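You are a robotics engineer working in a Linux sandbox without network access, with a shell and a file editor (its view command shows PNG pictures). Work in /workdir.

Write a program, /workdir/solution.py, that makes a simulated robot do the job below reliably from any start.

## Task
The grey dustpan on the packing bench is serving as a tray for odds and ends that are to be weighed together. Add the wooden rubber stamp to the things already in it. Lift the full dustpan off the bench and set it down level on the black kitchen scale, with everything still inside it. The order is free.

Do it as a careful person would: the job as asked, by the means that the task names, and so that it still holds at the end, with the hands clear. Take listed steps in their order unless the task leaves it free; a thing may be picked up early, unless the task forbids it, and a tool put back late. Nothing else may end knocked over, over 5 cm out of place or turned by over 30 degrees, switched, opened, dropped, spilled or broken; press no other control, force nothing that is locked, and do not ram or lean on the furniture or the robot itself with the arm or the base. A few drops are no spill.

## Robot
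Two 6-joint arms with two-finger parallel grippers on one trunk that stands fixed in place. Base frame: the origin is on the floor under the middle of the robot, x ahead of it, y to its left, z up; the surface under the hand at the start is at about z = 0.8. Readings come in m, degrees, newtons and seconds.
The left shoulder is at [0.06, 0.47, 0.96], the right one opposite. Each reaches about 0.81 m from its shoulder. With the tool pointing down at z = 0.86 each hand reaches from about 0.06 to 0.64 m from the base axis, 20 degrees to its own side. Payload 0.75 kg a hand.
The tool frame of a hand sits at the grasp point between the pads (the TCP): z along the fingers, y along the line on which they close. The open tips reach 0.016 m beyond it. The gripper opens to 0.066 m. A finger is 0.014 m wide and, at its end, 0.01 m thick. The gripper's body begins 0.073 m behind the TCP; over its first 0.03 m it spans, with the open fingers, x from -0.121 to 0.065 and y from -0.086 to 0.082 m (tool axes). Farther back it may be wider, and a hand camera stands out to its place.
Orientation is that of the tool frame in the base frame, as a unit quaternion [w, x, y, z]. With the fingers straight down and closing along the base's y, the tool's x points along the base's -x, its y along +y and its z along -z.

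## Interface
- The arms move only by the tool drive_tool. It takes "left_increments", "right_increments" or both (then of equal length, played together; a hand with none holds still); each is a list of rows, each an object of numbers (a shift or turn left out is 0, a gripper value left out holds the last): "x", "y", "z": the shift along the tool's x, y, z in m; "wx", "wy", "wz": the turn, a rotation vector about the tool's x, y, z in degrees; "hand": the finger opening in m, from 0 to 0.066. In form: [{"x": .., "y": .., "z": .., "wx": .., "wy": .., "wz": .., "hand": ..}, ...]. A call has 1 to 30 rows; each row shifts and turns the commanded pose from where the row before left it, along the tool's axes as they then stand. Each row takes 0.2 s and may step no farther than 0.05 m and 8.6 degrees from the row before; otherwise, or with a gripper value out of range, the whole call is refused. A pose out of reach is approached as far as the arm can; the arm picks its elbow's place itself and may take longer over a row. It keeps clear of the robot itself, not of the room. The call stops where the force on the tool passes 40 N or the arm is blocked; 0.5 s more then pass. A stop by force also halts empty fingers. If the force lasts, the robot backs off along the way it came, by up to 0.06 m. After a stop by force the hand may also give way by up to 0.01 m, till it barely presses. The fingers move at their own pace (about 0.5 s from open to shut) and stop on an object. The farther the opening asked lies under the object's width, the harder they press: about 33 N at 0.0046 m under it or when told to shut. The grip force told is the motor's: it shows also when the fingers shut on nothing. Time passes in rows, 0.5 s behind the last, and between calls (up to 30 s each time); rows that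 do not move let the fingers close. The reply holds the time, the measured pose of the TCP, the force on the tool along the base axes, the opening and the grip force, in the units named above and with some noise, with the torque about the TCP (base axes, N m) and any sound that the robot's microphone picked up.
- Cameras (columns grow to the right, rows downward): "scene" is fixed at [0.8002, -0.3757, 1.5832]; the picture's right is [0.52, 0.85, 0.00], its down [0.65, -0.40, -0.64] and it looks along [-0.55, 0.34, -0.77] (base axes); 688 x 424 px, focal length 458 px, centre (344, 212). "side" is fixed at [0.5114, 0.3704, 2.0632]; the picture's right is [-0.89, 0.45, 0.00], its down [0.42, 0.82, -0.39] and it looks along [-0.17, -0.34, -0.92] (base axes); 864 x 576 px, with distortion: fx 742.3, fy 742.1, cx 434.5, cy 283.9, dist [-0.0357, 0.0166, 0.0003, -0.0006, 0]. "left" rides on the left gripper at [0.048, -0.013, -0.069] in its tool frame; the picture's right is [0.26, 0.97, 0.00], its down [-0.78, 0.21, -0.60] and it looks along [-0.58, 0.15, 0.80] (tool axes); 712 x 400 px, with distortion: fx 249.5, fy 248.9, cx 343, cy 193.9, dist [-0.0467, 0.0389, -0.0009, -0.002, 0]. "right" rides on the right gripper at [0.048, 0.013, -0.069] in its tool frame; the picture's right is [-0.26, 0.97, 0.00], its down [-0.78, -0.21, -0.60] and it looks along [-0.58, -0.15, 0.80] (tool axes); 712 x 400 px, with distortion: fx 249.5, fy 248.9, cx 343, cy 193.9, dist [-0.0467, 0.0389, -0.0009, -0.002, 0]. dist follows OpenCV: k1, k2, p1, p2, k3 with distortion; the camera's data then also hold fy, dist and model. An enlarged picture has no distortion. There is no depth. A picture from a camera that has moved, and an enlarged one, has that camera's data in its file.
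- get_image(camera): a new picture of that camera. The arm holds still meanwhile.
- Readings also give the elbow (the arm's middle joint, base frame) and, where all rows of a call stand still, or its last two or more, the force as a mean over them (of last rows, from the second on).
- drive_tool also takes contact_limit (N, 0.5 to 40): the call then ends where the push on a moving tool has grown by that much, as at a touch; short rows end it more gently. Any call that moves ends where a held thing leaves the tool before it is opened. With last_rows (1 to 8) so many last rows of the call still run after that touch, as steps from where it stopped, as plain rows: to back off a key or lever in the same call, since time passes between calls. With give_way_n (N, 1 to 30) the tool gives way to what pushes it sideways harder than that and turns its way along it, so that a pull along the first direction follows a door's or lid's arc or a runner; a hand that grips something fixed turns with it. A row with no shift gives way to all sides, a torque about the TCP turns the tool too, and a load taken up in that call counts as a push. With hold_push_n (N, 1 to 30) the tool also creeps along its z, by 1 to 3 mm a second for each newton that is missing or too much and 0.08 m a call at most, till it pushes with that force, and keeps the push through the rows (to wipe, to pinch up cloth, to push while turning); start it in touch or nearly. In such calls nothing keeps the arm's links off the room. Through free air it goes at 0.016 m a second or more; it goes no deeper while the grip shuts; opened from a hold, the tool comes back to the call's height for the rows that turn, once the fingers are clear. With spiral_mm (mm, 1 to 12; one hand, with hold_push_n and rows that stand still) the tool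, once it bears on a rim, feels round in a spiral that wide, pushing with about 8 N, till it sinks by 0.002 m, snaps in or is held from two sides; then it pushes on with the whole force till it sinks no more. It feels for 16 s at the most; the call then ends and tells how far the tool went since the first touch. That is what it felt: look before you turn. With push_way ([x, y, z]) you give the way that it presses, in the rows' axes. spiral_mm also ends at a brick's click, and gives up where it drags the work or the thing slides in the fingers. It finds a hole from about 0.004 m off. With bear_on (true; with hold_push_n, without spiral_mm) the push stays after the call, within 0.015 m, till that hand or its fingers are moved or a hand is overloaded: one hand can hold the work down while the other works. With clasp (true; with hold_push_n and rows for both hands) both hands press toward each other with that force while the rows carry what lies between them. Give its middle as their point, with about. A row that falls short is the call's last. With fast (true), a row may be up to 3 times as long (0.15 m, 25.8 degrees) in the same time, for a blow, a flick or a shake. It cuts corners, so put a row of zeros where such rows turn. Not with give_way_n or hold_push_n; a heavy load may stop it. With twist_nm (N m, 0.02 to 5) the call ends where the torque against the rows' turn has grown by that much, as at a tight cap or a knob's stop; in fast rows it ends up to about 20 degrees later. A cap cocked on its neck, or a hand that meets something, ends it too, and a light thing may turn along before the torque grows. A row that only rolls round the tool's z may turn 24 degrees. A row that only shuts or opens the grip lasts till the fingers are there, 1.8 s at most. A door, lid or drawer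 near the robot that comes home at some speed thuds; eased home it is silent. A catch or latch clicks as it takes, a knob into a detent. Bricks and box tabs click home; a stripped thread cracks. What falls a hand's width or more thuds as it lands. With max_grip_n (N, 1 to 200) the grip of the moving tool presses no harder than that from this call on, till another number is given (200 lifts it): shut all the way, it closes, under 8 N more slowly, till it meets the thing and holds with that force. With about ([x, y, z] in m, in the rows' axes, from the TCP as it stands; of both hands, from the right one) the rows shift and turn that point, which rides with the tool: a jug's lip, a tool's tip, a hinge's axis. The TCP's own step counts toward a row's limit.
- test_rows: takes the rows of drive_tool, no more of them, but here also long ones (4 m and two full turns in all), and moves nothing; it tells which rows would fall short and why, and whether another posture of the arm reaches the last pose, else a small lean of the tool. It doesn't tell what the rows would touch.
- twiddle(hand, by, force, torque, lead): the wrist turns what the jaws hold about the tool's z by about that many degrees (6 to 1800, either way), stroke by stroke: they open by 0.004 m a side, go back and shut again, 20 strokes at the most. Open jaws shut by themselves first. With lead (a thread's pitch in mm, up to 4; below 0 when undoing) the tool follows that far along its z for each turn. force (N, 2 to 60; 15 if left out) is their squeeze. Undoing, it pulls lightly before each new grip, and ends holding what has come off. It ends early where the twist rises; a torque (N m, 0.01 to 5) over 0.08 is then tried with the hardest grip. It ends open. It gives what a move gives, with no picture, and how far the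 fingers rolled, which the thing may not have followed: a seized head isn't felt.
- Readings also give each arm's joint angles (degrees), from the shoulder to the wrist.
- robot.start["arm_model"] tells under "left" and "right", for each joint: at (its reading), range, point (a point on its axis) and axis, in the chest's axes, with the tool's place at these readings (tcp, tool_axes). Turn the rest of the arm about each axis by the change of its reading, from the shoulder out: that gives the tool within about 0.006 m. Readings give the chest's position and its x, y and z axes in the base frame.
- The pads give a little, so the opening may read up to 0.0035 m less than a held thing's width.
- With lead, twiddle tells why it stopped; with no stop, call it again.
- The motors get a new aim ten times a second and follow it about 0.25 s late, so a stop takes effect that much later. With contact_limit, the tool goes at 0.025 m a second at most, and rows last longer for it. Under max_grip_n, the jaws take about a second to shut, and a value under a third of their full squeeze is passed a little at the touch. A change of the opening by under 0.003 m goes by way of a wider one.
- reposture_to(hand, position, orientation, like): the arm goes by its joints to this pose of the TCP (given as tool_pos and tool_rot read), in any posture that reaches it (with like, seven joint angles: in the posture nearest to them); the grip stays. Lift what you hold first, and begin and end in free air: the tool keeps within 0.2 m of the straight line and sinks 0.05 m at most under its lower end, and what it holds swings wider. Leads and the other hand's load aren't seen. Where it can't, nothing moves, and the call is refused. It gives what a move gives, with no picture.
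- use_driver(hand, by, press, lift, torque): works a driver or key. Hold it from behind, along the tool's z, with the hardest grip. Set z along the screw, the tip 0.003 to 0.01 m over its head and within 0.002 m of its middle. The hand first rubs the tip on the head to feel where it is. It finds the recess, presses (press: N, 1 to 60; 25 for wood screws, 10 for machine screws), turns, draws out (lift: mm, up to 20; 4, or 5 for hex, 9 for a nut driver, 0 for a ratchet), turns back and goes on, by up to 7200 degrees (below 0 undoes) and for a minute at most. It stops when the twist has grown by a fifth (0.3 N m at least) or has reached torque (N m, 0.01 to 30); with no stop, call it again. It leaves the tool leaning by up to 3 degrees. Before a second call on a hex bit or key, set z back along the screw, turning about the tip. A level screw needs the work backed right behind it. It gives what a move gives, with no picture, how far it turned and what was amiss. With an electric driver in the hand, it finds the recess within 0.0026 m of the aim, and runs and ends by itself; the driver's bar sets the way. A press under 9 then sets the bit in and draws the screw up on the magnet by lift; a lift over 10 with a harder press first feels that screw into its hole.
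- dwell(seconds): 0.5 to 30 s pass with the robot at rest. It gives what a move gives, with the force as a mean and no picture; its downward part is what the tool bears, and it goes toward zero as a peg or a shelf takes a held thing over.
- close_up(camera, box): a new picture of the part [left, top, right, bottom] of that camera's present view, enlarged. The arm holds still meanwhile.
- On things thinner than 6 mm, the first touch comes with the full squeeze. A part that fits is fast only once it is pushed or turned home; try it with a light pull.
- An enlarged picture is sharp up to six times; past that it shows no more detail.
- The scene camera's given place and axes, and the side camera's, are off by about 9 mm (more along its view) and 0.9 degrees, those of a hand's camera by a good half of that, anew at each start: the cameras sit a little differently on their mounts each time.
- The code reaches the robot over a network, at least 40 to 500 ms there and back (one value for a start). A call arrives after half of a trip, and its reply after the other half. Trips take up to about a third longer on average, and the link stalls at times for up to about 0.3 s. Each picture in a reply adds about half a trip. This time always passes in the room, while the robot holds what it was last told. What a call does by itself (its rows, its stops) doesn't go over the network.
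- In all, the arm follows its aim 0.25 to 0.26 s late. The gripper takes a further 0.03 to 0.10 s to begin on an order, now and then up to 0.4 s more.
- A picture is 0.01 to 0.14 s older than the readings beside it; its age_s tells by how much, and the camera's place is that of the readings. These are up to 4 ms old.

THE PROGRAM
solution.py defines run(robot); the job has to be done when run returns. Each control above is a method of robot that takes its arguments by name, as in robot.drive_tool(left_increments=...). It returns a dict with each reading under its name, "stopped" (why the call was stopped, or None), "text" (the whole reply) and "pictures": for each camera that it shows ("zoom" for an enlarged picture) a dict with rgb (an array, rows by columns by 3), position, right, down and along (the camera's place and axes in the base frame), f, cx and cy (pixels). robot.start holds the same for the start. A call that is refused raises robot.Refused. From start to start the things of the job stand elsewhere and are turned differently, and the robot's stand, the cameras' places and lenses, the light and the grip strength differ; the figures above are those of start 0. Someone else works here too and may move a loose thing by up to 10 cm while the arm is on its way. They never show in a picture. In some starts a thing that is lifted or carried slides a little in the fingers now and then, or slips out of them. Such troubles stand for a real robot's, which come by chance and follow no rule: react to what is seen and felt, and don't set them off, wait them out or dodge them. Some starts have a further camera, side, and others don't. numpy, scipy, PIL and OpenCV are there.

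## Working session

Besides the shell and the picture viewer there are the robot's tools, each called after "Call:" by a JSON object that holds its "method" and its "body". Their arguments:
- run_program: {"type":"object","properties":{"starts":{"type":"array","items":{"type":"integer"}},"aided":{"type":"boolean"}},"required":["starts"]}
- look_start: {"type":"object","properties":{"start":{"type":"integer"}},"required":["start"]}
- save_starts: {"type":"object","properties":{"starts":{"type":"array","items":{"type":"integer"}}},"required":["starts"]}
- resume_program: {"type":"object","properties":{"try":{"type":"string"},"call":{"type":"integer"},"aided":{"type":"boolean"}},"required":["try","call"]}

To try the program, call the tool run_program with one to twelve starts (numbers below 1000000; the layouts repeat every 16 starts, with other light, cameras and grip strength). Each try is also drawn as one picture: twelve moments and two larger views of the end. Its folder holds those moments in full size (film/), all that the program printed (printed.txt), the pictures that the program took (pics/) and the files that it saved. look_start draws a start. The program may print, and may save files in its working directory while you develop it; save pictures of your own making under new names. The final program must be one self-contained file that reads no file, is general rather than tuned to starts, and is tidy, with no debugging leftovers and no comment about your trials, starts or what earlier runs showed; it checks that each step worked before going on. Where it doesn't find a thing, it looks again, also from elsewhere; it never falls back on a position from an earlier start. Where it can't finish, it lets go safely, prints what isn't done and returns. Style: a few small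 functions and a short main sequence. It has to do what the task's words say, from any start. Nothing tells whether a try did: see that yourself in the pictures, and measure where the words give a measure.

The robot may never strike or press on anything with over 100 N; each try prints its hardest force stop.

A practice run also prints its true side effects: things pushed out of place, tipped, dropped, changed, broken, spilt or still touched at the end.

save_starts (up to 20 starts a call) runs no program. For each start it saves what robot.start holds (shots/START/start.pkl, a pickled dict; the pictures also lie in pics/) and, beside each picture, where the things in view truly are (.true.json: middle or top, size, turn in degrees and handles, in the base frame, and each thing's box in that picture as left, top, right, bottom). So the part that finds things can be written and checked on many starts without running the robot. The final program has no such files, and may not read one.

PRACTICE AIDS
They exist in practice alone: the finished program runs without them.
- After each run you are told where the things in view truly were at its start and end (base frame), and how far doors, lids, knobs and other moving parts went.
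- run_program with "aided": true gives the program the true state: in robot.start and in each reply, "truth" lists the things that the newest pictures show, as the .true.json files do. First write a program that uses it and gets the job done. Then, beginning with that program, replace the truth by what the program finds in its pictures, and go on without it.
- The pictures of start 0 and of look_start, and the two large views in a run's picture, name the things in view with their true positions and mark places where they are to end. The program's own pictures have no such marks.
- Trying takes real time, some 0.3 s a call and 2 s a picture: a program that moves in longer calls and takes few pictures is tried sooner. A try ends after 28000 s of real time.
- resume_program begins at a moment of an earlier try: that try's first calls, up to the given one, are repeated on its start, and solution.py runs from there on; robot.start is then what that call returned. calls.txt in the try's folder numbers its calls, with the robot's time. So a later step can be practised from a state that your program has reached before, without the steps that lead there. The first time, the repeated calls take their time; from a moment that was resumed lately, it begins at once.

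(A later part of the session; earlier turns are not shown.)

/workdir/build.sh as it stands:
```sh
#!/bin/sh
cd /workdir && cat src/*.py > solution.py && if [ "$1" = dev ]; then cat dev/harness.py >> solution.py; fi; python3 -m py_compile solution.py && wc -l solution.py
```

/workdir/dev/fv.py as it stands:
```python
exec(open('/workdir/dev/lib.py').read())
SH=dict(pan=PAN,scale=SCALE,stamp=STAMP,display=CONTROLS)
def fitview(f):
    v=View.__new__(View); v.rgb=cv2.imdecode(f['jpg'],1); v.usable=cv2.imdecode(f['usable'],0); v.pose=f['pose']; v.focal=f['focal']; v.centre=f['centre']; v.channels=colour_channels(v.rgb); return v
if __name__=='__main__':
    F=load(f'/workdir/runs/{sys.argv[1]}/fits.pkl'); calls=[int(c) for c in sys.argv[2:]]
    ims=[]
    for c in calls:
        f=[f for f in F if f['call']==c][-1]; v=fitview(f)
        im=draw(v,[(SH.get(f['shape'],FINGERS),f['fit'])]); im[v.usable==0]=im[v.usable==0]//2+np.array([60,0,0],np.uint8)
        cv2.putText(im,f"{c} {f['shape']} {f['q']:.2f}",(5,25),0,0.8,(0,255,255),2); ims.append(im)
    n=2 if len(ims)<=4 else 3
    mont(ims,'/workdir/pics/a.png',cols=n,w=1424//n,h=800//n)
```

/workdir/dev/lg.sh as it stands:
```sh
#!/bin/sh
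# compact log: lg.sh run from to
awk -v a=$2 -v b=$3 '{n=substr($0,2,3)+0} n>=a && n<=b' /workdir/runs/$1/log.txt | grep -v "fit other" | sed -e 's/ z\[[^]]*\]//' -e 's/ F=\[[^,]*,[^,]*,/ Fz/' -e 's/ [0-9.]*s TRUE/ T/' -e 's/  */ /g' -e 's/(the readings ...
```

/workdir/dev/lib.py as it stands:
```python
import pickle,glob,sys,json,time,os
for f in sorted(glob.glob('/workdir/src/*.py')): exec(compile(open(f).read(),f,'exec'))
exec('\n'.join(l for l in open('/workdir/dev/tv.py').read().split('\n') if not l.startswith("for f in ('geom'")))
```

Call:
{"method": "run_program", "body": {"starts": [2047,2048,2049,2050,2051,2052,2053,2054,2055,2056,2057,2058]}}

```text
start 2047: the program ran to its end; ended at 297 s after 157 calls; force stops 0; side effects: none; picture: runs/041_start2047/film.png
truly, at the start (base frame, m): rubber stamp middle [0.428, -0.045, 0.839], turned -38.0 degrees; dustpan top [0.4, 0.187, 0.805], turned 0.0 degrees; dustpan middle [0.362, 0.187, 0.832], turned 0.0 degrees; kitchen scale pan top [0.375, -0.232, 0.824], turned 0.0 degrees; kitchen scale middle [0.375, -0.25, 0.812], turned 0.0 degrees; marker pen middle [0.425, 0.137, 0.813], turned -90.0 degrees; empty tape core middle [0.4, 0.247, 0.828], turned -90.0 degrees; kitchen scale tare button middle [0.453, -0.356, 0.825], slid to -0.0 (shut 0.0, open 0.002); this way up label middle [0.548, -0.103, 0.801], turned -90.0 degrees; packing slip middle [0.56, -0.262, 0.8]; label backing sheet middle [0.585, -0.05, 0.8], turned -90.0 degrees; fragile label middle [0.548, 0.003, 0.801], turned -90.0 degrees; checked label middle [0.621, -0.103, 0.801], turned -90.0 degrees; packing slip middle [0.56, -0.425, 0.8]; heavy label middle [0.621, 0.003, 0.801], turned -90.0 degrees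; sponge middle [0.57, 0.39, 0.816]
truly, at the end (base frame, m): rubber stamp middle [0.349, -0.23, 0.866], turned -80.0 degrees; dustpan top [0.378, -0.206, 0.829], turned -1.0 degrees; dustpan middle [0.34, -0.205, 0.856], turned -1.0 degrees; kitchen scale pan top [0.375, -0.232, 0.824], turned 0.0 degrees; kitchen scale tare button middle [0.453, -0.356, 0.825], slid to -0.0 (shut 0.0, open 0.002); marker pen middle [0.397, -0.256, 0.836], turned -91.0 degrees; kitchen scale middle [0.375, -0.25, 0.812], turned 0.0 degrees
truly, parts that move: kitchen scale tare button slides from 0 (shut) to 2 (open) mm: -0 at the start, -0 to -0 on the way, -0 at the end
Looking again, since the dustpan slipped out of the fingers.
Done: the dustpan is on the scale, with the stamp and its other things in it.

start 2048: the program ran to its end; ended at 183 s after 132 calls; force stops 0; side effects: none; picture: runs/041_start2048/film.png
truly, at the start (base frame, m): rubber stamp middle [0.363, -0.114, 0.839], turned -146.0 degrees; dustpan top [0.4, 0.137, 0.805], turned 0.0 degrees; dustpan middle [0.362, 0.137, 0.832], turned 0.0 degrees; kitchen scale pan top [0.375, -0.282, 0.824], turned 0.0 degrees; kitchen scale middle [0.375, -0.3, 0.812], turned 0.0 degrees; empty tape core middle [0.4, 0.198, 0.828], turned -90.0 degrees; marker pen middle [0.425, 0.087, 0.813], turned -90.0 degrees; this way up label middle [0.548, -0.153, 0.801], turned -90.0 degrees; fragile label middle [0.548, -0.047, 0.801], turned -90.0 degrees; kitchen scale tare button middle [0.453, -0.406, 0.825], slid to -0.0 (shut 0.0, open 0.002); label backing sheet middle [0.585, -0.1, 0.8], turned -90.0 degrees; packing slip middle [0.56, -0.312, 0.8]; checked label middle [0.621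, -0.153, 0.801], turned -90.0 degrees; heavy label middle [0.621, -0.047, 0.801], turned -90.0 degrees
truly, at the end (base frame, m): rubber stamp middle [0.344, -0.294, 0.866], turned -86.0 degrees; dustpan top [0.378, -0.255, 0.829], turned 0.0 degrees; dustpan middle [0.34, -0.255, 0.856], turned 0.0 degrees; kitchen scale pan top [0.375, -0.282, 0.824], turned 0.0 degrees; marker pen middle [0.392, -0.305, 0.836], turned -89.0 degrees; kitchen scale tare button middle [0.453, -0.406, 0.825], slid to -0.0 (shut 0.0, open 0.002); kitchen scale middle [0.375, -0.3, 0.812], turned 0.0 degrees; empty tape core middle [0.376, -0.194, 0.852], turned -90.0 degrees
truly, parts that move: kitchen scale tare button slides from 0 (shut) to 2 (open) mm: -0 at the start, -0 to -0 on the way, -0 at the end
Done: the dustpan is on the scale, with the stamp and its other things in it.

start 2049: the program ran to its end; ended at 187 s after 127 calls; force stops 0; side effects: none; picture: runs/041_start2049/film.png
truly, at the start (base frame, m): rubber stamp middle [0.459, -0.114, 0.839], turned 12.0 degrees; dustpan top [0.4, 0.137, 0.805], turned 0.0 degrees; dustpan middle [0.362, 0.137, 0.832], turned 0.0 degrees; kitchen scale pan top [0.375, -0.282, 0.824], turned 0.0 degrees; kitchen scale middle [0.375, -0.3, 0.812], turned 0.0 degrees; empty tape core middle [0.4, 0.197, 0.828], turned -90.0 degrees; marker pen middle [0.425, 0.087, 0.813], turned -90.0 degrees; this way up label middle [0.548, -0.153, 0.801], turned -90.0 degrees; kitchen scale tare button middle [0.453, -0.406, 0.825], slid to -0.0 (shut 0.0, open 0.002); packing slip middle [0.56, -0.312, 0.8]; fragile label middle [0.548, -0.047, 0.801], turned -90.0 degrees; label backing sheet middle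 [0.585, -0.1, 0.8], turned -90.0 degrees; checked label middle [0.621, -0.153, 0.801], turned -90.0 degrees; heavy label middle [0.621, -0.047, 0.801], turned -90.0 degrees; sponge middle [0.57, 0.34, 0.816]; packing slip middle [0.56, -0.475, 0.8]
truly, at the end (base frame, m): rubber stamp middle [0.353, -0.288, 0.867], turned 88.0 degrees; dustpan top [0.374, -0.258, 0.829], turned -2.0 degrees; dustpan middle [0.337, -0.257, 0.856], turned -2.0 degrees; kitchen scale pan top [0.375, -0.282, 0.824], turned 0.0 degrees; marker pen middle [0.389, -0.31, 0.836], turned -92.0 degrees; kitchen scale tare button middle [0.453, -0.406, 0.825], slid to -0.0 (shut 0.0, open 0.002); kitchen scale middle [0.375, -0.3, 0.812], turned 0.0 degrees; empty tape core middle [0.376, -0.198, 0.852], turned -93.0 degrees
truly, parts that move: kitchen scale tare button slides from 0 (shut) to 2 (open) mm: -0 at the start, -0 to -0 on the way, -0 at the end
Done: the dustpan is on the scale, with the stamp and its other things in it.

start 2050: the program ran to its end; ended at 133 s after 98 calls; force stops 0; side effects: none; picture: runs/041_start2050/film.png
truly, at the start (base frame, m): rubber stamp middle [0.421, -0.145, 0.839], turned -156.0 degrees; dustpan top [0.45, 0.087, 0.805], turned 0.0 degrees; dustpan middle [0.412, 0.087, 0.832], turned 0.0 degrees; kitchen scale pan top [0.425, -0.332, 0.824], turned 0.0 degrees; empty tape core middle [0.45, 0.147, 0.828], turned -90.0 degrees; marker pen middle [0.475, 0.037, 0.813], turned -90.0 degrees; kitchen scale middle [0.425, -0.35, 0.812], turned 0.0 degrees; kitchen scale tare button middle [0.503, -0.456, 0.825], slid to -0.0 (shut 0.0, open 0.002); fragile label middle [0.598, -0.097, 0.801], turned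 -90.0 degrees; this way up label middle [0.598, -0.203, 0.801], turned -90.0 degrees; sponge middle [0.62, 0.29, 0.816]; packing slip middle [0.61, -0.362, 0.8]; label backing sheet middle [0.635, -0.15, 0.8], turned -90.0 degrees; heavy label middle [0.671, -0.097, 0.801], turned -90.0 degrees
truly, at the end (base frame, m): rubber stamp middle [0.407, -0.344, 0.867], turned -96.0 degrees; dustpan top [0.426, -0.308, 0.829], turned -1.0 degrees; dustpan middle [0.388, -0.307, 0.856], turned -1.0 degrees; kitchen scale pan top [0.425, -0.332, 0.824], turned 0.0 degrees; marker pen middle [0.449, -0.358, 0.837], turned -91.0 degrees; kitchen scale middle [0.425, -0.35, 0.812], turned 0.0 degrees; empty tape core middle [0.427, -0.248, 0.852], turned -91.0 degrees; kitchen scale tare button middle [0.503, -0.456, 0.825], slid to -0.0 (shut 0.0, open 0.002)
truly, parts that move: kitchen scale tare button slides from 0 (shut) to 2 (open) mm: -0 at the start, -0 to -0 on the way, -0 at the end
Done: the dustpan is on the scale, with the stamp and its other things in it.

start 2051: the program ran to its end; ended at 183 s after 139 calls; force stops 0; side effects: none; picture: runs/041_start2051/film.png
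truly, at the start (base frame, m): rubber stamp middle [0.468, -0.102, 0.839], turned 81.0 degrees; dustpan top [0.45, 0.137, 0.805], turned 0.0 degrees; dustpan middle [0.412, 0.137, 0.832], turned 0.0 degrees; kitchen scale pan top [0.425, -0.282, 0.824], turned 0.0 degrees; kitchen scale middle [0.425, -0.3, 0.812], turned 0.0 degrees; kitchen scale tare button middle [0.503, -0.406, 0.825], slid to -0.0 (shut 0.0, open 0.002); this way up label middle [0.598, -0.153, 0.801], turned -90.0 degrees; empty tape core middle [0.45, 0.197, 0.828], turned -90.0 degrees; marker pen middle [0.475, 0.087, 0.813], turned -90.0 degrees; packing slip middle [0.61, -0.312, 0.8]; fragile label middle [0.598, -0.047, 0.801], turned -90.0 degrees; label backing sheet middle [0.635, -0.1, 0.8], turned -90.0 degrees; checked label middle [0.671, -0.153, 0.801], turned -90.0 degrees; heavy label middle [0.671, -0.047, 0.801], turned -90.0 degrees; packing slip middle [0.61, -0.475, 0.8]
truly, at the end (base frame, m): rubber stamp middle [0.407, -0.292, 0.867], turned 95.0 degrees; dustpan top [0.425, -0.26, 0.829], turned 0.0 degrees; dustpan middle [0.387, -0.26, 0.856], turned 0.0 degrees; kitchen scale pan top [0.425, -0.282, 0.824], turned 0.0 degrees; marker pen middle [0.444, -0.31, 0.836], turned -89.0 degrees; kitchen scale middle [0.425, -0.3, 0.812], turned 0.0 degrees; kitchen scale tare button middle [0.503, -0.406, 0.825], slid to -0.0 (shut 0.0, open 0.002); empty tape core middle [0.422, -0.2, 0.852], turned -90.0 degrees
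truly, parts that move: kitchen scale tare button slides from 0 (shut) to 2 (open) mm: -0 at the start, -0 to -0 on the way, -0 at the end; top desk pedestal drawer slides from 0 (shut) to 455 (open) mm: 0 at the start, 0 to 0 on the way, 0 at the end
Done: the dustpan is on the scale, with the stamp and its other things in it.

start 2052: the program ran to its end; ended at 334 s after 227 calls; force stops 5, the hardest at 40 N; side effects: empty core tipped; label sheet was pushed out of place; picture: runs/041_start2052/film.png
truly, at the start (base frame, m): rubber stamp middle [0.442, 0.011, 0.839], turned -22.0 degrees; dustpan top [0.45, 0.187, 0.805], turned 0.0 degrees; dustpan middle [0.412, 0.187, 0.832], turned 0.0 degrees; kitchen scale pan top [0.425, -0.232, 0.824], turned 0.0 degrees; kitchen scale middle [0.425, -0.25, 0.812], turned 0.0 degrees; empty tape core middle [0.45, 0.247, 0.828], turned -90.0 degrees; marker pen middle [0.475, 0.137, 0.813], turned -90.0 degrees; this way up label middle [0.598, -0.103, 0.801], turned -90.0 degrees; fragile label middle [0.598, 0.003, 0.801], turned -90.0 degrees; kitchen scale tare button middle [0.503, -0.356, 0.825], slid to -0.0 (shut 0.0, open 0.002); label backing sheet middle [0.635, -0.05, 0.8], turned -90.0 degrees; packing slip middle [0.61, -0.262, 0.8]; checked label middle [0.671, -0.103, 0.801], turned -90.0 degrees; heavy label middle [0.671, 0.003, 0.801], turned -90.0 degrees
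truly, at the end (base frame, m): rubber stamp middle [0.362, -0.214, 0.866], turned -93.0 degrees; dustpan top [0.424, -0.207, 0.829], turned 0.0 degrees; dustpan middle [0.386, -0.207, 0.856], turned 0.0 degrees; kitchen scale pan top [0.425, -0.232, 0.824], turned 0.0 degrees; marker pen middle [0.404, -0.274, 0.837], turned -146.0 degrees; kitchen scale tare button middle [0.503, -0.356, 0.825], slid to -0.0 (shut 0.0, open 0.002); kitchen scale middle [0.425, -0.25, 0.812], turned 0.0 degrees
truly, parts that move: kitchen scale tare button slides from 0 (shut) to 2 (open) mm: -0 at the start, -0 to -0 on the way, -0 at the end; top desk pedestal drawer slides from 0 (shut) to 455 (open) mm: 0 at the start, 0 to 0 on the way, 0 at the end
Looking again, since the left arm was stopped: stopped in row 5 (left hand): the force on the tool passed its limit at 40 N (the readings are from after the stop); the commanded pose is now the measured one.
Looking again, since the left arm was stopped: stopped in row 7 (left hand): the force on the tool passed its limit at 40 N (the readings are from after the stop); the commanded pose is now the measured one.
Looking again, since the left arm was stopped: stopped in row 7 (left hand): the force on the tool passed its limit at 40 N (the readings are from after the stop); the commanded pose is now the measured one.
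Looking again, since the left arm was stopped: stopped in row 9 (left hand): the force on the tool passed its limit at 40 N (the readings are from after the stop); the commanded pose is now the measured one.
Looking again, since the right arm was stopped: stopped in row 8 (right hand): the force on the tool passed its limit at 40 N (the readings are from after the stop); the commanded pose is now the measured one.
Done: the dustpan is on the scale, with the stamp and its other things in it.

start 2053: the program ran to its end; ended at 247 s after 164 calls; force stops 0; side effects: none; picture: runs/041_start2053/film.png
truly, at the start (base frame, m): rubber stamp middle [0.454, 0.021, 0.839], turned -11.0 degrees; dustpan top [0.45, 0.187, 0.805], turned 0.0 degrees; dustpan middle [0.412, 0.187, 0.832], turned 0.0 degrees; kitchen scale pan top [0.425, -0.232, 0.824], turned 0.0 degrees; empty tape core middle [0.45, 0.248, 0.828], turned -90.0 degrees; kitchen scale middle [0.425, -0.25, 0.812], turned 0.0 degrees; marker pen middle [0.475, 0.137, 0.813], turned -90.0 degrees; this way up label middle [0.598, -0.103, 0.801], turned -90.0 degrees; kitchen scale tare button middle [0.503, -0.356, 0.825], slid to -0.0 (shut 0.0, open 0.002); fragile label middle [0.598, 0.003, 0.801], turned -90.0 degrees; packing slip middle [0.61, -0.262, 0.8]; label backing sheet middle [0.635, -0.05, 0.8], turned -90.0 degrees; sponge middle [0.62, 0.39, 0.816]; checked label middle [0.671, -0.103, 0.801], turned -90.0 degrees; heavy label middle [0.671, 0.003, 0.801], turned -90.0 degrees
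truly, at the end (base frame, m): rubber stamp middle [0.415, -0.256, 0.867], turned -87.0 degrees; dustpan top [0.428, -0.21, 0.829], turned -2.0 degrees; dustpan middle [0.39, -0.209, 0.856], turned -2.0 degrees; kitchen scale pan top [0.425, -0.232, 0.824], turned 0.0 degrees; marker pen middle [0.445, -0.262, 0.836], turned -91.0 degrees; kitchen scale tare button middle [0.503, -0.356, 0.825], slid to -0.0 (shut 0.0, open 0.002); kitchen scale middle [0.425, -0.25, 0.812], turned 0.0 degrees
truly, parts that move: kitchen scale tare button slides from 0 (shut) to 2 (open) mm: -0 at the start, -0 to -0 on the way, -0 at the end; top desk pedestal drawer slides from 0 (shut) to 455 (open) mm: 0 at the start, 0 to 0 on the way, 0 at the end
Looking again, since the dustpan slipped out of the fingers.
Done: the dustpan is on the scale, with the stamp and its other things in it.

start 2054: the program ran to its end; ended at 236 s after 168 calls; force stops 0; side effects: none; picture: runs/041_start2054/film.png
truly, at the start (base frame, m): rubber stamp middle [0.396, -0.109, 0.839], turned -75.0 degrees; dustpan top [0.4, 0.137, 0.805], turned 0.0 degrees; dustpan middle [0.362, 0.137, 0.832], turned 0.0 degrees; kitchen scale pan top [0.375, -0.282, 0.824], turned 0.0 degrees; kitchen scale middle [0.375, -0.3, 0.812], turned 0.0 degrees; this way up label middle [0.548, -0.153, 0.801], turned -90.0 degrees; marker pen middle [0.425, 0.087, 0.813], turned -90.0 degrees; empty tape core middle [0.4, 0.197, 0.828], turned -90.0 degrees; kitchen scale tare button middle [0.453, -0.406, 0.825], slid to -0.0 (shut 0.0, open 0.002); packing slip middle [0.56, -0.312, 0.8]; fragile label middle [0.548, -0.047, 0.801], turned -90.0 degrees; label backing sheet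 middle [0.585, -0.1, 0.8], turned -90.0 degrees; checked label middle [0.621, -0.153, 0.801], turned -90.0 degrees; heavy label middle [0.621, -0.047, 0.801], turned -90.0 degrees; packing slip middle [0.56, -0.475, 0.8]
truly, at the end (base frame, m): rubber stamp middle [0.354, -0.302, 0.867], turned -90.0 degrees; dustpan top [0.37, -0.266, 0.829], turned 0.0 degrees; dustpan middle [0.332, -0.266, 0.856], turned 0.0 degrees; kitchen scale pan top [0.375, -0.282, 0.824], turned 0.0 degrees; marker pen middle [0.385, -0.316, 0.836], turned -89.0 degrees; kitchen scale tare button middle [0.453, -0.406, 0.825], slid to -0.0 (shut 0.0, open 0.002); kitchen scale middle [0.375, -0.3, 0.812], turned 0.0 degrees; empty tape core middle [0.368, -0.206, 0.852], turned -91.0 degrees
truly, parts that move: kitchen scale tare button slides from 0 (shut) to 2 (open) mm: -0 at the start, -0 to -0 on the way, -0 at the end; top desk pedestal drawer slides from 0 (shut) to 455 (open) mm: 0 at the start, 0 to 0 on the way, 0 at the end
Looking again, since the dustpan slid in the fingers.
Done: the dustpan is on the scale, with the stamp and its other things in it.

start 2055: the program ran to its end; ended at 190 s after 127 calls; force stops 0; side effects: none; picture: runs/041_start2055/film.png
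truly, at the start (base frame, m): rubber stamp middle [0.437, -0.103, 0.839], turned 53.0 degrees; dustpan top [0.4, 0.137, 0.805], turned 0.0 degrees; dustpan middle [0.362, 0.137, 0.832], turned 0.0 degrees; kitchen scale pan top [0.375, -0.282, 0.824], turned 0.0 degrees; empty tape core middle [0.4, 0.198, 0.828], turned -90.0 degrees; marker pen middle [0.425, 0.087, 0.813], turned -90.0 degrees; kitchen scale middle [0.375, -0.3, 0.812], turned 0.0 degrees; fragile label middle [0.548, -0.047, 0.801], turned -90.0 degrees; this way up label middle [0.548, -0.153, 0.801], turned -90.0 degrees; label backing sheet middle [0.585, -0.1, 0.8], turned -90.0 degrees; kitchen scale tare button middle [0.453, -0.406, 0.825], slid to -0.0 (shut 0.0, open 0.002); packing slip middle [0.56, -0.312, 0.8]; heavy label middle [0.621, -0.047, 0.801], turned -90.0 degrees; sponge middle [0.57, 0.34, 0.816]; checked label middle [0.621, -0.153, 0.801], turned -90.0 degrees; spare tape roll middle [0.705, 0.11, 0.824], turned -90.0 degrees
truly, at the end (base frame, m): rubber stamp middle [0.362, -0.292, 0.867], turned 80.0 degrees; dustpan top [0.376, -0.259, 0.829], turned -1.0 degrees; dustpan middle [0.338, -0.258, 0.856], turned -1.0 degrees; kitchen scale pan top [0.375, -0.282, 0.824], turned 0.0 degrees; marker pen middle [0.4, -0.31, 0.837], turned -91.0 degrees; kitchen scale tare button middle [0.453, -0.406, 0.825], slid to -0.0 (shut 0.0, open 0.002); kitchen scale middle [0.375, -0.3, 0.812], turned 0.0 degrees; empty tape core middle [0.377, -0.199, 0.852], turned -91.0 degrees
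truly, parts that move: kitchen scale tare button slides from 0 (shut) to 2 (open) mm: -0 at the start, -0 to -0 on the way, -0 at the end
Done: the dustpan is on the scale, with the stamp and its other things in it.

start 2056: the program ran to its end; ended at 184 s after 132 calls; force stops 0; side effects: none; picture: runs/041_start2056/film.png
truly, at the start (base frame, m): rubber stamp middle [0.476, -0.095, 0.839], turned -12.0 degrees; dustpan top [0.4, 0.137, 0.805], turned 0.0 degrees; dustpan middle [0.362, 0.137, 0.832], turned 0.0 degrees; kitchen scale pan top [0.375, -0.282, 0.824], turned 0.0 degrees; empty tape core middle [0.4, 0.197, 0.828], turned -90.0 degrees; marker pen middle [0.425, 0.087, 0.813], turned -90.0 degrees; kitchen scale middle [0.375, -0.3, 0.812], turned 0.0 degrees; this way up label middle [0.548, -0.153, 0.801], turned -90.0 degrees; fragile label middle [0.548, -0.047, 0.801], turned -90.0 degrees; kitchen scale tare button middle [0.453, -0.406, 0.825], slid to -0.0 (shut 0.0, open 0.002); label backing sheet middle [0.585, -0.1, 0.8], turned -90.0 degrees; packing slip middle [0.56, -0.312, 0.8]; checked label middle [0.621, -0.153, 0.801], turned -90.0 degrees; heavy label middle [0.621, -0.047, 0.801], turned -90.0 degrees; sponge middle [0.57, 0.34, 0.816]; spare tape roll middle [0.705, 0.11, 0.824], turned -90.0 degrees
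truly, at the end (base frame, m): rubber stamp middle [0.345, -0.285, 0.866], turned 92.0 degrees; dustpan top [0.377, -0.257, 0.829], turned 1.0 degrees; dustpan middle [0.339, -0.257, 0.856], turned 1.0 degrees; kitchen scale pan top [0.375, -0.282, 0.824], turned 0.0 degrees; marker pen middle [0.393, -0.307, 0.836], turned -91.0 degrees; kitchen scale tare button middle [0.453, -0.406, 0.825], slid to -0.0 (shut 0.0, open 0.002); kitchen scale middle [0.375, -0.3, 0.812], turned 0.0 degrees; empty tape core middle [0.375, -0.197, 0.852], turned -90.0 degrees
truly, parts that move: kitchen scale tare button slides from 0 (shut) to 2 (open) mm: -0 at the start, -0 to -0 on the way, -0 at the end
Done: the dustpan is on the scale, with the stamp and its other things in it.

start 2057: the program ran to its end; ended at 210 s after 136 calls; force stops 0; side effects: none; picture: runs/041_start2057/film.png
truly, at the start (base frame, m): rubber stamp middle [0.459, -0.071, 0.839], turned -13.0 degrees; dustpan top [0.45, 0.137, 0.805], turned 0.0 degrees; dustpan middle [0.412, 0.137, 0.832], turned 0.0 degrees; kitchen scale pan top [0.425, -0.282, 0.824], turned 0.0 degrees; marker pen middle [0.475, 0.087, 0.813], turned -90.0 degrees; empty tape core middle [0.45, 0.198, 0.828], turned -90.0 degrees; fragile label middle [0.598, -0.047, 0.801], turned -90.0 degrees; kitchen scale middle [0.425, -0.3, 0.812], turned 0.0 degrees; label backing sheet middle [0.635, -0.1, 0.8], turned -90.0 degrees; this way up label middle [0.598, -0.153, 0.801], turned -90.0 degrees; heavy label middle [0.671, -0.047, 0.801], turned -90.0 degrees; sponge middle [0.62, 0.34, 0.816]
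truly, at the end (base frame, m): rubber stamp middle [0.404, -0.297, 0.867], turned -89.0 degrees; dustpan top [0.423, -0.262, 0.829], turned 0.0 degrees; dustpan middle [0.385, -0.262, 0.856], turned 0.0 degrees; kitchen scale pan top [0.425, -0.282, 0.824], turned 0.0 degrees; marker pen middle [0.439, -0.313, 0.836], turned -91.0 degrees; kitchen scale middle [0.425, -0.3, 0.812], turned 0.0 degrees; kitchen scale tare button middle [0.503, -0.406, 0.825], slid to -0.0 (shut 0.0, open 0.002); empty tape core middle [0.422, -0.203, 0.852], turned -90.0 degrees
truly, parts that move: kitchen scale tare button slides from 0 (shut) to 2 (open) mm: -0 at the start, -0 to -0 on the way, -0 at the end; top desk pedestal drawer slides from 0 (shut) to 455 (open) mm: 0 at the start, 0 to 0 on the way, 0 at the end
Done: the dustpan is on the scale, with the stamp and its other things in it.

start 2058: the program ran to its end; ended at 145 s after 100 calls; force stops 0; side effects: none; picture: runs/041_start2058/film.png
truly, at the start (base frame, m): rubber stamp middle [0.472, -0.15, 0.839], turned 140.0 degrees; dustpan top [0.4, 0.087, 0.805], turned 0.0 degrees; dustpan middle [0.362, 0.087, 0.832], turned 0.0 degrees; kitchen scale pan top [0.375, -0.332, 0.824], turned 0.0 degrees; empty tape core middle [0.4, 0.147, 0.828], turned -90.0 degrees; marker pen middle [0.425, 0.037, 0.813], turned -90.0 degrees; fragile label middle [0.548, -0.097, 0.801], turned -90.0 degrees; kitchen scale middle [0.375, -0.35, 0.812], turned 0.0 degrees; sponge middle [0.57, 0.29, 0.816]; heavy label middle [0.621, -0.097, 0.801], turned -90.0 degrees; label backing sheet middle [0.585, -0.15, 0.8], turned -90.0 degrees; spare tape roll middle [0.705, 0.06, 0.824], turned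 -90.0 degrees; this way up label middle [0.548, -0.203, 0.801], turned -90.0 degrees; kitchen scale tare button middle [0.453, -0.456, 0.825], slid to -0.0 (shut 0.0, open 0.002); checked label middle [0.621, -0.203, 0.801], turned -90.0 degrees; packing slip middle [0.56, -0.362, 0.8]
truly, at the end (base frame, m): rubber stamp middle [0.353, -0.342, 0.867], turned 97.0 degrees; dustpan top [0.376, -0.309, 0.829], turned 0.0 degrees; dustpan middle [0.338, -0.309, 0.856], turned 0.0 degrees; kitchen scale pan top [0.375, -0.332, 0.824], turned 0.0 degrees; marker pen middle [0.4, -0.359, 0.837], turned -90.0 degrees; kitchen scale middle [0.375, -0.35, 0.812], turned 0.0 degrees; kitchen scale tare button middle [0.453, -0.456, 0.825], slid to -0.0 (shut 0.0, open 0.002); empty tape core middle [0.376, -0.249, 0.852], turned -90.0 degrees
truly, parts that move: kitchen scale tare button slides from 0 (shut) to 2 (open) mm: -0 at the start, -0 to -0 on the way, -0 at the end
Done: the dustpan is on the scale, with the stamp and its other things in it.
```

View /workdir/runs/041_start2052/film.png

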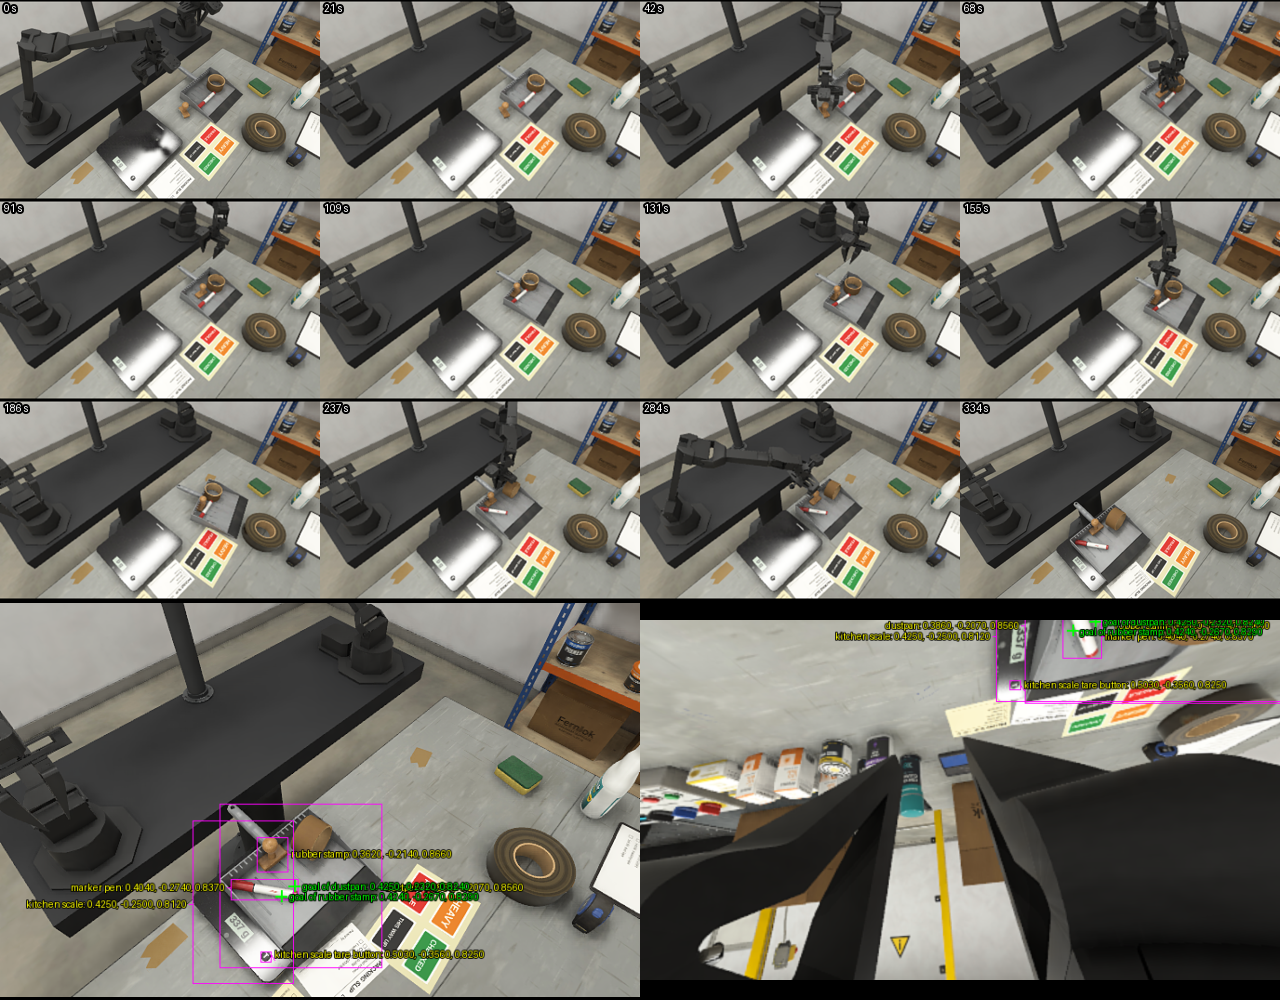

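```bash
cd /workdir; awk '{printf "%s:%s:%s ", $1,$2,substr($4,1,5)} END{print ""}' runs/041_start2052/calls.txt | cut -c1-2600; ls runs/041_start2052/pics | grep png | tr '\n' ' ' | sed 's/.png//g' | cut -c1-900
```

```text
1:3.5:drive 2:6.1:drive 3:6.3:close 4:9.5:close 5:10.5:close 6:14.1:close 7:14.9:close 8:15.8:close 9:16.1:close 10:21.3:close 11:22.0:close 12:23.7:drive 13:23.8:get_i 14:30.2:drive 15:31.1:drive 16:31.2:get_i 17:33.1:close 18:35.5:drive 19:35.7:get_i 20:38.2:drive 21:38.3:get_i 22:40.4:drive 23:41.7:drive 24:42.9:drive 25:43.1:close 26:45.7:drive 27:46.8:drive 28:52.7:drive 29:53.5:drive 30:54.4:drive 31:54.5:close 32:55.6:close 33:57.7:drive 34:58.6:drive 35:58.8:close 36:59.5:close 37:62.0:drive 38:63.0:drive 39:67.7:drive 40:72.4:drive 41:73.4:drive 42:75.3:drive 43:76.7:drive 44:81.6:drive 45:81.8:close 46:82.7:close 47:84.0:close 48:84.7:close 49:86.4:drive 50:86.5:get_i 51:91.0:drive 52:91.9:drive 53:92.1:get_i 54:93.5:close 55:96.5:drive 56:96.7:get_i 57:99.1:drive 58:99.9:drive 59:100.1:get_i 60:102.2:drive 61:103.8:drive 62:105.8:drive 63:109.3:drive 64:109.5:close 65:110.2:close 66:111.0:close 67:111.7:close 68:113.3:drive 69:113.5:get_i 70:117.4:drive 71:117.5:get_i 72:118.6:close 73:121.0:drive 74:121.9:drive 75:122.0:get_i 76:124.2:drive 77:124.3:get_i 78:126.5:drive 79:128.8:drive 80:130.9:drive 81:134.1:drive 82:134.4:close 83:135.1:close 84:135.9:close 85:136.6:close 86:138.8:drive 87:138.9:get_i 88:142.8:drive 89:143.0:get_i 90:144.1:close 91:146.4:drive 92:147.3:drive 93:147.4:get_i 94:149.8:drive 95:150.7:drive 96:150.9:get_i 97:153.0:drive 98:154.9:drive 99:157.0:drive 100:160.3:drive 101:160.4:close 102:161.5:close 103:162.6:close 104:163.3:close 105:165.5:drive 106:165.7:get_i 107:169.7:drive 108:169.8:get_i 109:171.1:close 110:173.7:drive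 111:173.9:get_i 112:176.2:drive 113:176.4:get_i 114:178.3:drive 115:180.7:drive 116:182.6:drive 117:185.8:drive 118:186.0:close 119:186.8:close 120:187.7:close 121:188.3:close 122:190.0:drive 123:190.1:get_i 124:193.8:drive 125:194.0:get_i 126:195.1:close 127:197.9:drive 128:198.8:drive 129:198.9:get_i 130:201.2:drive 131:201.5:get_i 132:203.6:drive 133:205.7:drive 134:207.0:drive 135:208.1:drive 136:208.2:close 137:210.7:drive 138:211.7:drive 139:211.9:close 140:212.9:close 141:215.3:drive 142:216.2:drive 143:216.4:close 144:217.2:close 145:219.4:drive 146:219.6:close 147:220.5:close 148:222.8:drive 149:223.0:close 150:224.1:close 151:226.2:drive 152:227.3:drive 153:231.9:drive 154:236.6:drive 155:237.7:drive 156:239.3:drive 157:241.0:drive 158:244.4:drive 159:244.6:close 160:245.3:close 161:246.2:close 162:246.7:close 163:248.2:drive 164:248.4:get_i 165:252.7:drive 166:252.8:get_i 167:253.9:close 168:255.9:drive 169:256.1:get_i 170:258.0:drive 171:258.9:drive 172:259.0:get_i 173:261.3:drive 17
000_left 000_right 000_scene 000_side 004_zoom 005_zoom 006_zoom 007_zoom 009_zoom 010_zoom 011_zoom 012_zoom 014_zoom 016_left 020_left 021_zoom 024_left 026_left 031_zoom 039_zoom 040_zoom 044_zoom 045_zoom 057_zoom 058_zoom 059_zoom 060_zoom 062_left 066_left 067_zoom 070_left 073_left 080_zoom 081_zoom 082_zoom 083_zoom 085_left 088_left 089_zoom 092_left 095_left 101_zoom 102_zoom 103_zoom 104_zoom 107_left 109_left 110_zoom 114_left 117_left 123_zoom 124_zoom 125_zoom 126_zoom 129_left 131_left 132_zoom 135_left 137_left 143_zoom 144_zoom 145_zoom 146_zoom 148_left 150_left 151_zoom 155_left 157_left 162_zoom 166_zoom 167_zoom 170_zoom 171_zoom 173_zoom 174_zoom 177_zoom 178_zoom 188_zoom 189_zoom 190_zoom 191_zoom 193_right 196_right 197_zoom 199_right 202_right 208_zoom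 209_zoom 210_zoom 211_zoom 213_right 215_right 216_zoom 218_right 222_right 228_zoom 231_zoom 232_zoom 235_zoom
```

```bash
cd /workdir; ./build.sh dev
```

```text
1107 solution.py
```

Call:
{"method": "run_program", "body": {"starts": [2052], "aided": true}}

```text
start 2052: the program ran to its end; ended at 220 s after 159 calls; force stops 1, the hardest at 40 N; side effects: none; picture: runs/042_start2052/film.png
truly, at the start (base frame, m): rubber stamp middle [0.442, 0.011, 0.839], turned -22.0 degrees; dustpan top [0.45, 0.187, 0.805], turned 0.0 degrees; dustpan middle [0.412, 0.187, 0.832], turned 0.0 degrees; kitchen scale pan top [0.425, -0.232, 0.824], turned 0.0 degrees; kitchen scale middle [0.425, -0.25, 0.812], turned 0.0 degrees; empty tape core middle [0.45, 0.247, 0.828], turned -90.0 degrees; marker pen middle [0.475, 0.137, 0.813], turned -90.0 degrees; this way up label middle [0.598, -0.103, 0.801], turned -90.0 degrees; fragile label middle [0.598, 0.003, 0.801], turned -90.0 degrees; kitchen scale tare button middle [0.503, -0.356, 0.825], slid to -0.0 (shut 0.0, open 0.002); label backing sheet middle [0.635, -0.05, 0.8], turned -90.0 degrees; packing slip middle [0.61, -0.262, 0.8]; checked label middle [0.671, -0.103, 0.801], turned -90.0 degrees; heavy label middle [0.671, 0.003, 0.801], turned -90.0 degrees
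truly, at the end (base frame, m): rubber stamp middle [0.368, -0.209, 0.866], turned -85.0 degrees; dustpan top [0.426, -0.208, 0.829], turned -1.0 degrees; dustpan middle [0.388, -0.207, 0.856], turned -1.0 degrees; kitchen scale pan top [0.425, -0.232, 0.824], turned 0.0 degrees; marker pen middle [0.394, -0.257, 0.836], turned -96.0 degrees; kitchen scale tare button middle [0.503, -0.356, 0.825], slid to -0.0 (shut 0.0, open 0.002); kitchen scale middle [0.425, -0.25, 0.812], turned 0.0 degrees
truly, parts that move: kitchen scale tare button slides from 0 (shut) to 2 (open) mm: -0 at the start, -0 to -0 on the way, -0 at the end; top desk pedestal drawer slides from 0 (shut) to 455 (open) mm: 0 at the start, 0 to 0 on the way, 0 at the end
Looking again, since the right arm was stopped: stopped in row 9 (right hand): the force on the tool passed its limit at 40 N (the readings are from after the stop); the commanded pose is now the measured one.
Done: the dustpan is on the scale, with the stamp and its other things in it.
```

```bash
cd /workdir; dev/lg.sh 042_start2052 26 125 185 | grep -v "fit scale\|fit display" | awk '!/fit pan scene/ || !s[$2]++' | sed -e 's/ top\[[^]]*\]//' | head -64
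```

```text
[ 26 36.6] fit stamp scene q=0.64 (419 17 836 | -2.1 -1.3 -20.5) d[-4 3 -8 0 0 1] T yaw -21.0 tilt 0 h[0.44, 0.009, 0.861]
[ 26 36.6] fit stamp scene q=0.64 (422 13 842 | -2.0 -1.0 -20.9) d[-2 -1 -2 0 0 1] T yaw -21.0 tilt 0 h[0.44, 0.009, 0.861]
[ 28 40.2] left move (448 12 926 | -8.0 -19.1 -44.4) n=2 miss=[0.4 0.1 1.3 0.2 0.2 0.1] w=0.0295 g=26.1 Fz -9.7]
[ 31 47.9] left move (441 155 931 | -21.1 -11.8 -119.3) n=3 miss=[ 1.2 0.9 4.7 -0.3 -0.5 -0. ] w=0.0295 g=26.2 Fz -1.4]
[ 32 47.9] fit pan scene q=0.71 (441 176 805 | -0.5 0.6 -0.3) d[ 0 -1 1 0 0 0] T yaw 0.0 tilt 0 h[0.293, 0.187, 0.849]
[ 33 47.9] fit stamp scene q=0.52 (425 170 921 | 4.7 -2.2 -96.7) d[12 10 1 4 -3 0] T yaw -96.0 tilt 6 h[0.444, 0.16, 0.937]
[ 33 47.9] fit stamp scene q=0.43 (426 173 919 | 0.3 -3.4 -92.9) d[12 12 -1 0 -1 4] T yaw -96.0 tilt 6 h[0.444, 0.16, 0.937]
[ 34 50.5] left move (431 146 936 | -20.8 -12.4 -119.4) n=1 miss=[-0.1 0.4 -4.6 0.6 0.5 -0.1] w=0.0295 g=26.4 Fz 1.4]
[ 35 50.5] fit pan scene q=0.70 (440 178 801 | -0.3 0.2 -0.5) d[ 0 2 -2 0 0 0] T yaw 0.0 tilt 0 h[0.293, 0.187, 0.849]
[ 36 50.5] fit stamp scene q=0.51 (413 161 914 | 4.9 -1.0 -97.3) d[-1 1 -6 5 -3 0] T yaw -96.0 tilt 6 h[0.433, 0.15, 0.933]
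[ 36 50.5] fit stamp scene q=0.35 (417 159 920 | 0.0 -3.2 -96.1) d[ 3 -1 0 1 -1 1] T yaw -96.0 tilt 6 h[0.433, 0.15, 0.933]
[ 38 54.7] left move (429 151 874 | -20.8 -11.5 -119.0) n=2 miss=[-1.2 -0.6 0. 0. -0.1 0.2] w=0.0295 g=25.9 Fz 4.9]
[ 40 59.4] after touch TRUE yaw -96.0 tilt 6 h[0.43, 0.154, 0.867]
[ 42 64.2] after touch TRUE yaw -96.0 tilt 6 h[0.43, 0.154, 0.867]
[ 42 64.2] left touch moved=[ 0.5 0. -9.4 -0.2 -0.1 0. ] w=0.0295 g=25.8 Fz 7.9] 
[ 43 65.5] left grip 0.0545 moved=[-0.8 1. -3.2 0.2 0.5 -0.1] w=0.0547 g=0.0 Fz 2.6]
[ 46 73.6] left move (240 470 1130 | 0.0 -30.0 0.0) n=1 miss=[-4. -0.3 -1.8 -1.5 -1.6 -0.1] w=0.0547 g=0.0 Fz -9.2]
[ 47 73.6] fit pan scene q=0.74 (440 177 803 | -0.5 0.4 -0.4) d[ 0 1 -1 0 0 0] T yaw 0.0 tilt 0 h[0.293, 0.187, 0.849]
[ 49 73.6] fit pan scene q=0.74 (440 177 802 | -0.5 0.3 -0.4) d[ 1 -2 2 0 0 0] T yaw 0.0 tilt 0 h[0.293, 0.187, 0.849]
[ 50 73.6] fit stamp scene q=0.73 (412 164 847 | -0.1 -3.5 -97.5) d[-2 5 -1 0 -1 -1] T yaw -97.0 tilt 0 h[0.429, 0.157, 0.864]
[ 50 73.6] fit stamp scene q=0.73 (412 163 848 | -0.3 -3.4 -97.4) d[-2 4 0 0 -1 0] T yaw -97.0 tilt 0 h[0.429, 0.157, 0.864]
[ 50 73.6] plan left tool (359 220 828 | -11.8 -11.7 -89.8) -> (332 81 828 | -11.8 -11.7 -89.8) place (412 41 800 | 0.0 0.0 -0.4) 0.0s
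[ 51 77.8] left grip 0.066 moved=[-0.5 1. 1.8 -0. -0.2 0.5] w=0.0657 g=0.0 Fz -5.4]
[ 53 82.5] left move (359 256 963 | -11.8 -11.7 -89.8) n=1 miss=[ 0.8 4.4 4.2 0.5 -0.5 0.4] w=0.0657 g=0.2 Fz -5.7]
[ 54 82.5] fit pan left q=0.59 (457 162 786 | -4.3 0.2 9.0) d[ 17 -17 -14 -4 0 9] T yaw 0.0 tilt 0 h[0.293, 0.187, 0.849]
[ 55 82.5] fit pan scene q=0.74 (440 177 803 | -0.5 0.5 -0.3) d[0 0 1 0 0 0] T yaw 0.0 tilt 0 h[0.293, 0.187, 0.849]
[ 57 87.0] left move (366 225 911 | -14.1 -15.6 -80.1) n=2 miss=[-0.3 -1.6 0.3 -0. -0.1 0.1] w=0.0657 g=0.1 Fz 7.2]
[ 58 87.0] fit pan left q=0.62 (461 162 779 | -4.6 -1.6 9.7) d[ 4 1 -7 0 -2 1] T yaw 0.0 tilt 0 h[0.293, 0.187, 0.849]
[ 59 89.3] left move (368 216 877 | -12.8 -17.2 -79.6) n=1 miss=[ 0.7 1.7 -0.9 -0.1 0.3 -0.1] w=0.0657 g=0.0 Fz 5.8]
[ 60 89.3] fit pan left q=0.60 (458 169 786 | -6.9 0.6 9.5) d[-3 7 8 -3 2 0] T yaw 0.0 tilt 0 h[0.293, 0.187, 0.849]
[ 61 92.0] left grip 0.024 moved=[-1.4 -0.3 -1.4 -0.2 -0. -0. ] w=0.0240 g=0.2 Fz 4.8]
[ 63 95.0] left move (370 205 809 | -16.3 -17.3 -79.3) n=2 miss=[ 5.3 -3.8 17.6 -1. -1.7 0.5] w=0.0253 g=3.1 Fz 14.2]
[ 64 96.5] left grip 0 moved=[ 2.2 -0.8 3.8 -0.4 0.1 0.7] w=0.0035 g=26.0 Fz 16.9]
[ 65 96.5] fit pan scene q=0.63 (448 174 808 | -0.4 -3.1 4.3) d[ 7 -3 6 0 -3 5] T yaw 5.0 tilt 3 h[0.298, 0.172, 0.844]
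[ 67 100.4] left move (378 201 886 | -16.1 -19.6 -78.2) n=2 miss=[-2.4 -0.4 -0.8 0.1 0.5 -0.6] w=0.0033 g=25.5 Fz -13.7]
[ 68 100.4] fit pan scene q=0.67 (446 170 864 | -1.3 -4.1 1.2) d[ 1 -9 7 -1 -4 -3] T yaw 2.0 tilt 4 h[0.296, 0.176, 0.898]
[ 71 104.5] left move (366 157 884 | -18.9 -14.9 -78.5) n=2 miss=[ 0.3 0.2 -0.2 0.1 -0.1 0.1] w=0.0029 g=25.9 Fz -3.3]
[ 72 104.5] fit pan scene q=0.67 (436 126 858 | -0.2 0.3 1.3) d[1 0 1 0 0 1] T yaw 1.0 tilt 1 h[0.289, 0.133, 0.901]
[ 74 107.6] left move (355 115 882 | -19.1 -15.0 -79.2) n=1 miss=[ 0.5 -0.7 0.5 0.1 0.2 0.1] w=0.0029 g=25.5 Fz -3.9]
[ 75 107.6] fit pan scene q=0.67 (425 81 858 | -0.6 0.3 0.6) d[ 1 -1 1 0 0 0] T yaw 1.0 tilt 0 h[0.278, 0.09, 0.9]
[ 77 110.7] left move (344 73 882 | -19.2 -14.7 -80.0) n=1 miss=[ 0.4 1.2 -0.2 0.4 -0.2 -0.2] w=0.0029 g=25.9 Fz -3.6]
[ 78 110.7] fit pan scene q=0.67 (412 41 855 | -0.2 -0.5 -1.1) d[-1 2 -3 0 -1 -1] T yaw -1.0 tilt 1 h[0.266, 0.051, 0.899]
[ 81 114.7] left move (345 73 841 | -19.2 -14.3 -79.6) n=2 miss=[-0. -1.7 -0.5 -0.1 0. 0.2] w=0.0029 g=26.2 Fz 2.3]
[ 83 119.4] after touch TRUE yaw 0.0 tilt 0 h[0.266, 0.047, 0.848]
[ 85 124.3] after touch TRUE yaw 0.0 tilt 0 h[0.266, 0.047, 0.848]
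[ 85 124.3] left touch moved=[ 0.5 -1. -9.5 -0.5 -0.2 0.3] w=0.0029 g=26.4 Fz 8.2] 
[ 86 125.6] left grip 0.0279 moved=[ 0.4 1.2 -1.2 0.4 -0.3 -0.4] w=0.0276 g=0.2 Fz 4.0]
[ 89 132.7] left move (240 470 1130 | 0.0 -30.0 0.0) n=1 miss=[-4.3 0.8 -1.9 -2. -0.5 -0.1] w=0.0276 g=0.0 Fz -9.2]
[ 90 132.7] fit pan scene q=0.73 (411 35 804 | -0.5 0.6 0.0) d[-2 -4 1 0 0 0] T yaw 0.0 tilt 0 h[0.265, 0.045, 0.849]
[ 92 132.7] fit pan scene q=0.73 (411 35 804 | -0.4 0.6 -0.0) d[ 1 -2 4 0 1 0] T yaw 0.0 tilt 0 h[0.265, 0.045, 0.849]
[ 93 132.7] fit stamp scene q=0.69 (336 18 846 | 0.5 -3.5 -90.7) d[-46 0 -2 0 -1 6] T yaw -91.0 tilt 0 h[0.357, 0.013, 0.864]
[ 93 132.7] fit stamp scene q=0.05 (388 11 848 | -1.2 -2.9 -97.1) d[ 6 -7 0 0 0 0] T yaw -91.0 tilt 0 h[0.357, 0.013, 0.864]
[ 93 132.7] plan right tool (329 -3 828 | 11.8 -11.8 89.4) -> (329 -257 852 | 11.7 -11.8 89.1) place (410 -217 824 | 0.0 0.0 -0.4) 0.0s
[ 94 136.6] right grip 0.066 moved=[-1.8 -1.4 -0.5 0.3 -0.4 -0.4] w=0.0659 g=0.0 Fz -0.5]
[ 97 141.9] right move (329 -39 963 | 11.8 -11.8 89.4) n=2 miss=[ 0.5 2.1 0.6 -0.3 0.2 0.4] w=0.0659 g=0.2 Fz -5.8]
[ 98 141.9] fit pan right q=0.68 (421 45 798 | 2.2 2.3 -3.2) d[12 8 -2 2 2 -3] T yaw 0.0 tilt 0 h[0.265, 0.045, 0.849]
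[ 99 141.9] fit pan scene q=0.73 (411 35 804 | -0.6 0.9 0.0) d[0 0 0 0 0 0] T yaw 0.0 tilt 0 h[0.265, 0.045, 0.849]
[101 146.2] right move (342 -22 929 | 14.8 -11.9 85.8) n=2 miss=[0.4 1. 0.9 0.1 0.4 0. ] w=0.0659 g=0.0 Fz 3.2]
[102 146.2] fit pan right q=0.67 (421 41 801 | 1.5 3.2 -3.6) d[ 0 -4 3 -1 1 0] T yaw 0.0 tilt 0 h[0.265, 0.045, 0.849]
[103 148.3] right move (342 -17 909 | 14.9 -10.7 85.3) n=1 miss=[ 1.4 -0.7 1.1 0.3 -0.1 -0.2] w=0.0659 g=0.1 Fz 4.5]
[104 148.3] fit pan right q=0.62 (423 44 799 | 2.5 1.7 -4.9) d[ 2 3 -3 1 -1 -1] T yaw 0.0 tilt 0 h[0.265, 0.045, 0.849]
[105 150.3] right grip 0.024 moved=[ 0.1 1.5 -0.8 0.1 -0.4 -0.4] w=0.0235 g=0.2 Fz 5.3]
[106 152.8] STOPPED stopped in row 9 (right hand): the force on the tool passed its limit at 40 N 
[106 152.8] PRINT Looking again, since the right arm was stopped: stopped in row 9 (right hand): the force on the tool passed its limit at 40 N 
```

```bash
cd /workdir; grep "fit other" runs/042_start2052/log.txt | cut -c1-90 | head -12; python3 dev/fv.py 042_start2052 54 58 60 65
```

```text
[ 13  18.4]   fit other left q=0.92  d[ 8 -1 -3  1  1 -1] 0.4s
[ 16  25.7]   fit other left q=0.93  d[ 4 -6 -5  1  0 -1] 0.3s
[ 19  29.1]   fit other left q=0.93  d[ 4 -6 -5  1  0 -1] 0.3s
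[ 21  31.2]   fit other left q=0.93  d[ 4 -6 -4  1  0 -1] 0.4s
[ 52  77.8]   fit other left q=0.93  d[ 8 -1 -3  1  1 -1] 0.3s
[ 54  82.5]   fit other left q=0.93  d[-1 -7 -5  1  0 -1] 0.3s
[ 58  87.0]   fit other left q=0.93  d[ 0 -7 -5  1  0 -1] 0.3s
[ 60  89.3]   fit other left q=0.93  d[ 0 -7 -5  1  0 -1] 0.4s
[ 95 136.6]   fit other right q=0.84  d[-7 -5  0  0  1  0] 0.4s
[ 98 141.9]   fit other right q=0.85  d[ 5 -7  2 -1  0  0] 0.4s
[102 146.2]   fit other right q=0.85  d[ 5 -7  1 -1  0  0] 0.4s
[104 148.3]   fit other right q=0.85  d[ 5 -7  1 -1  0  0] 0.4s
```

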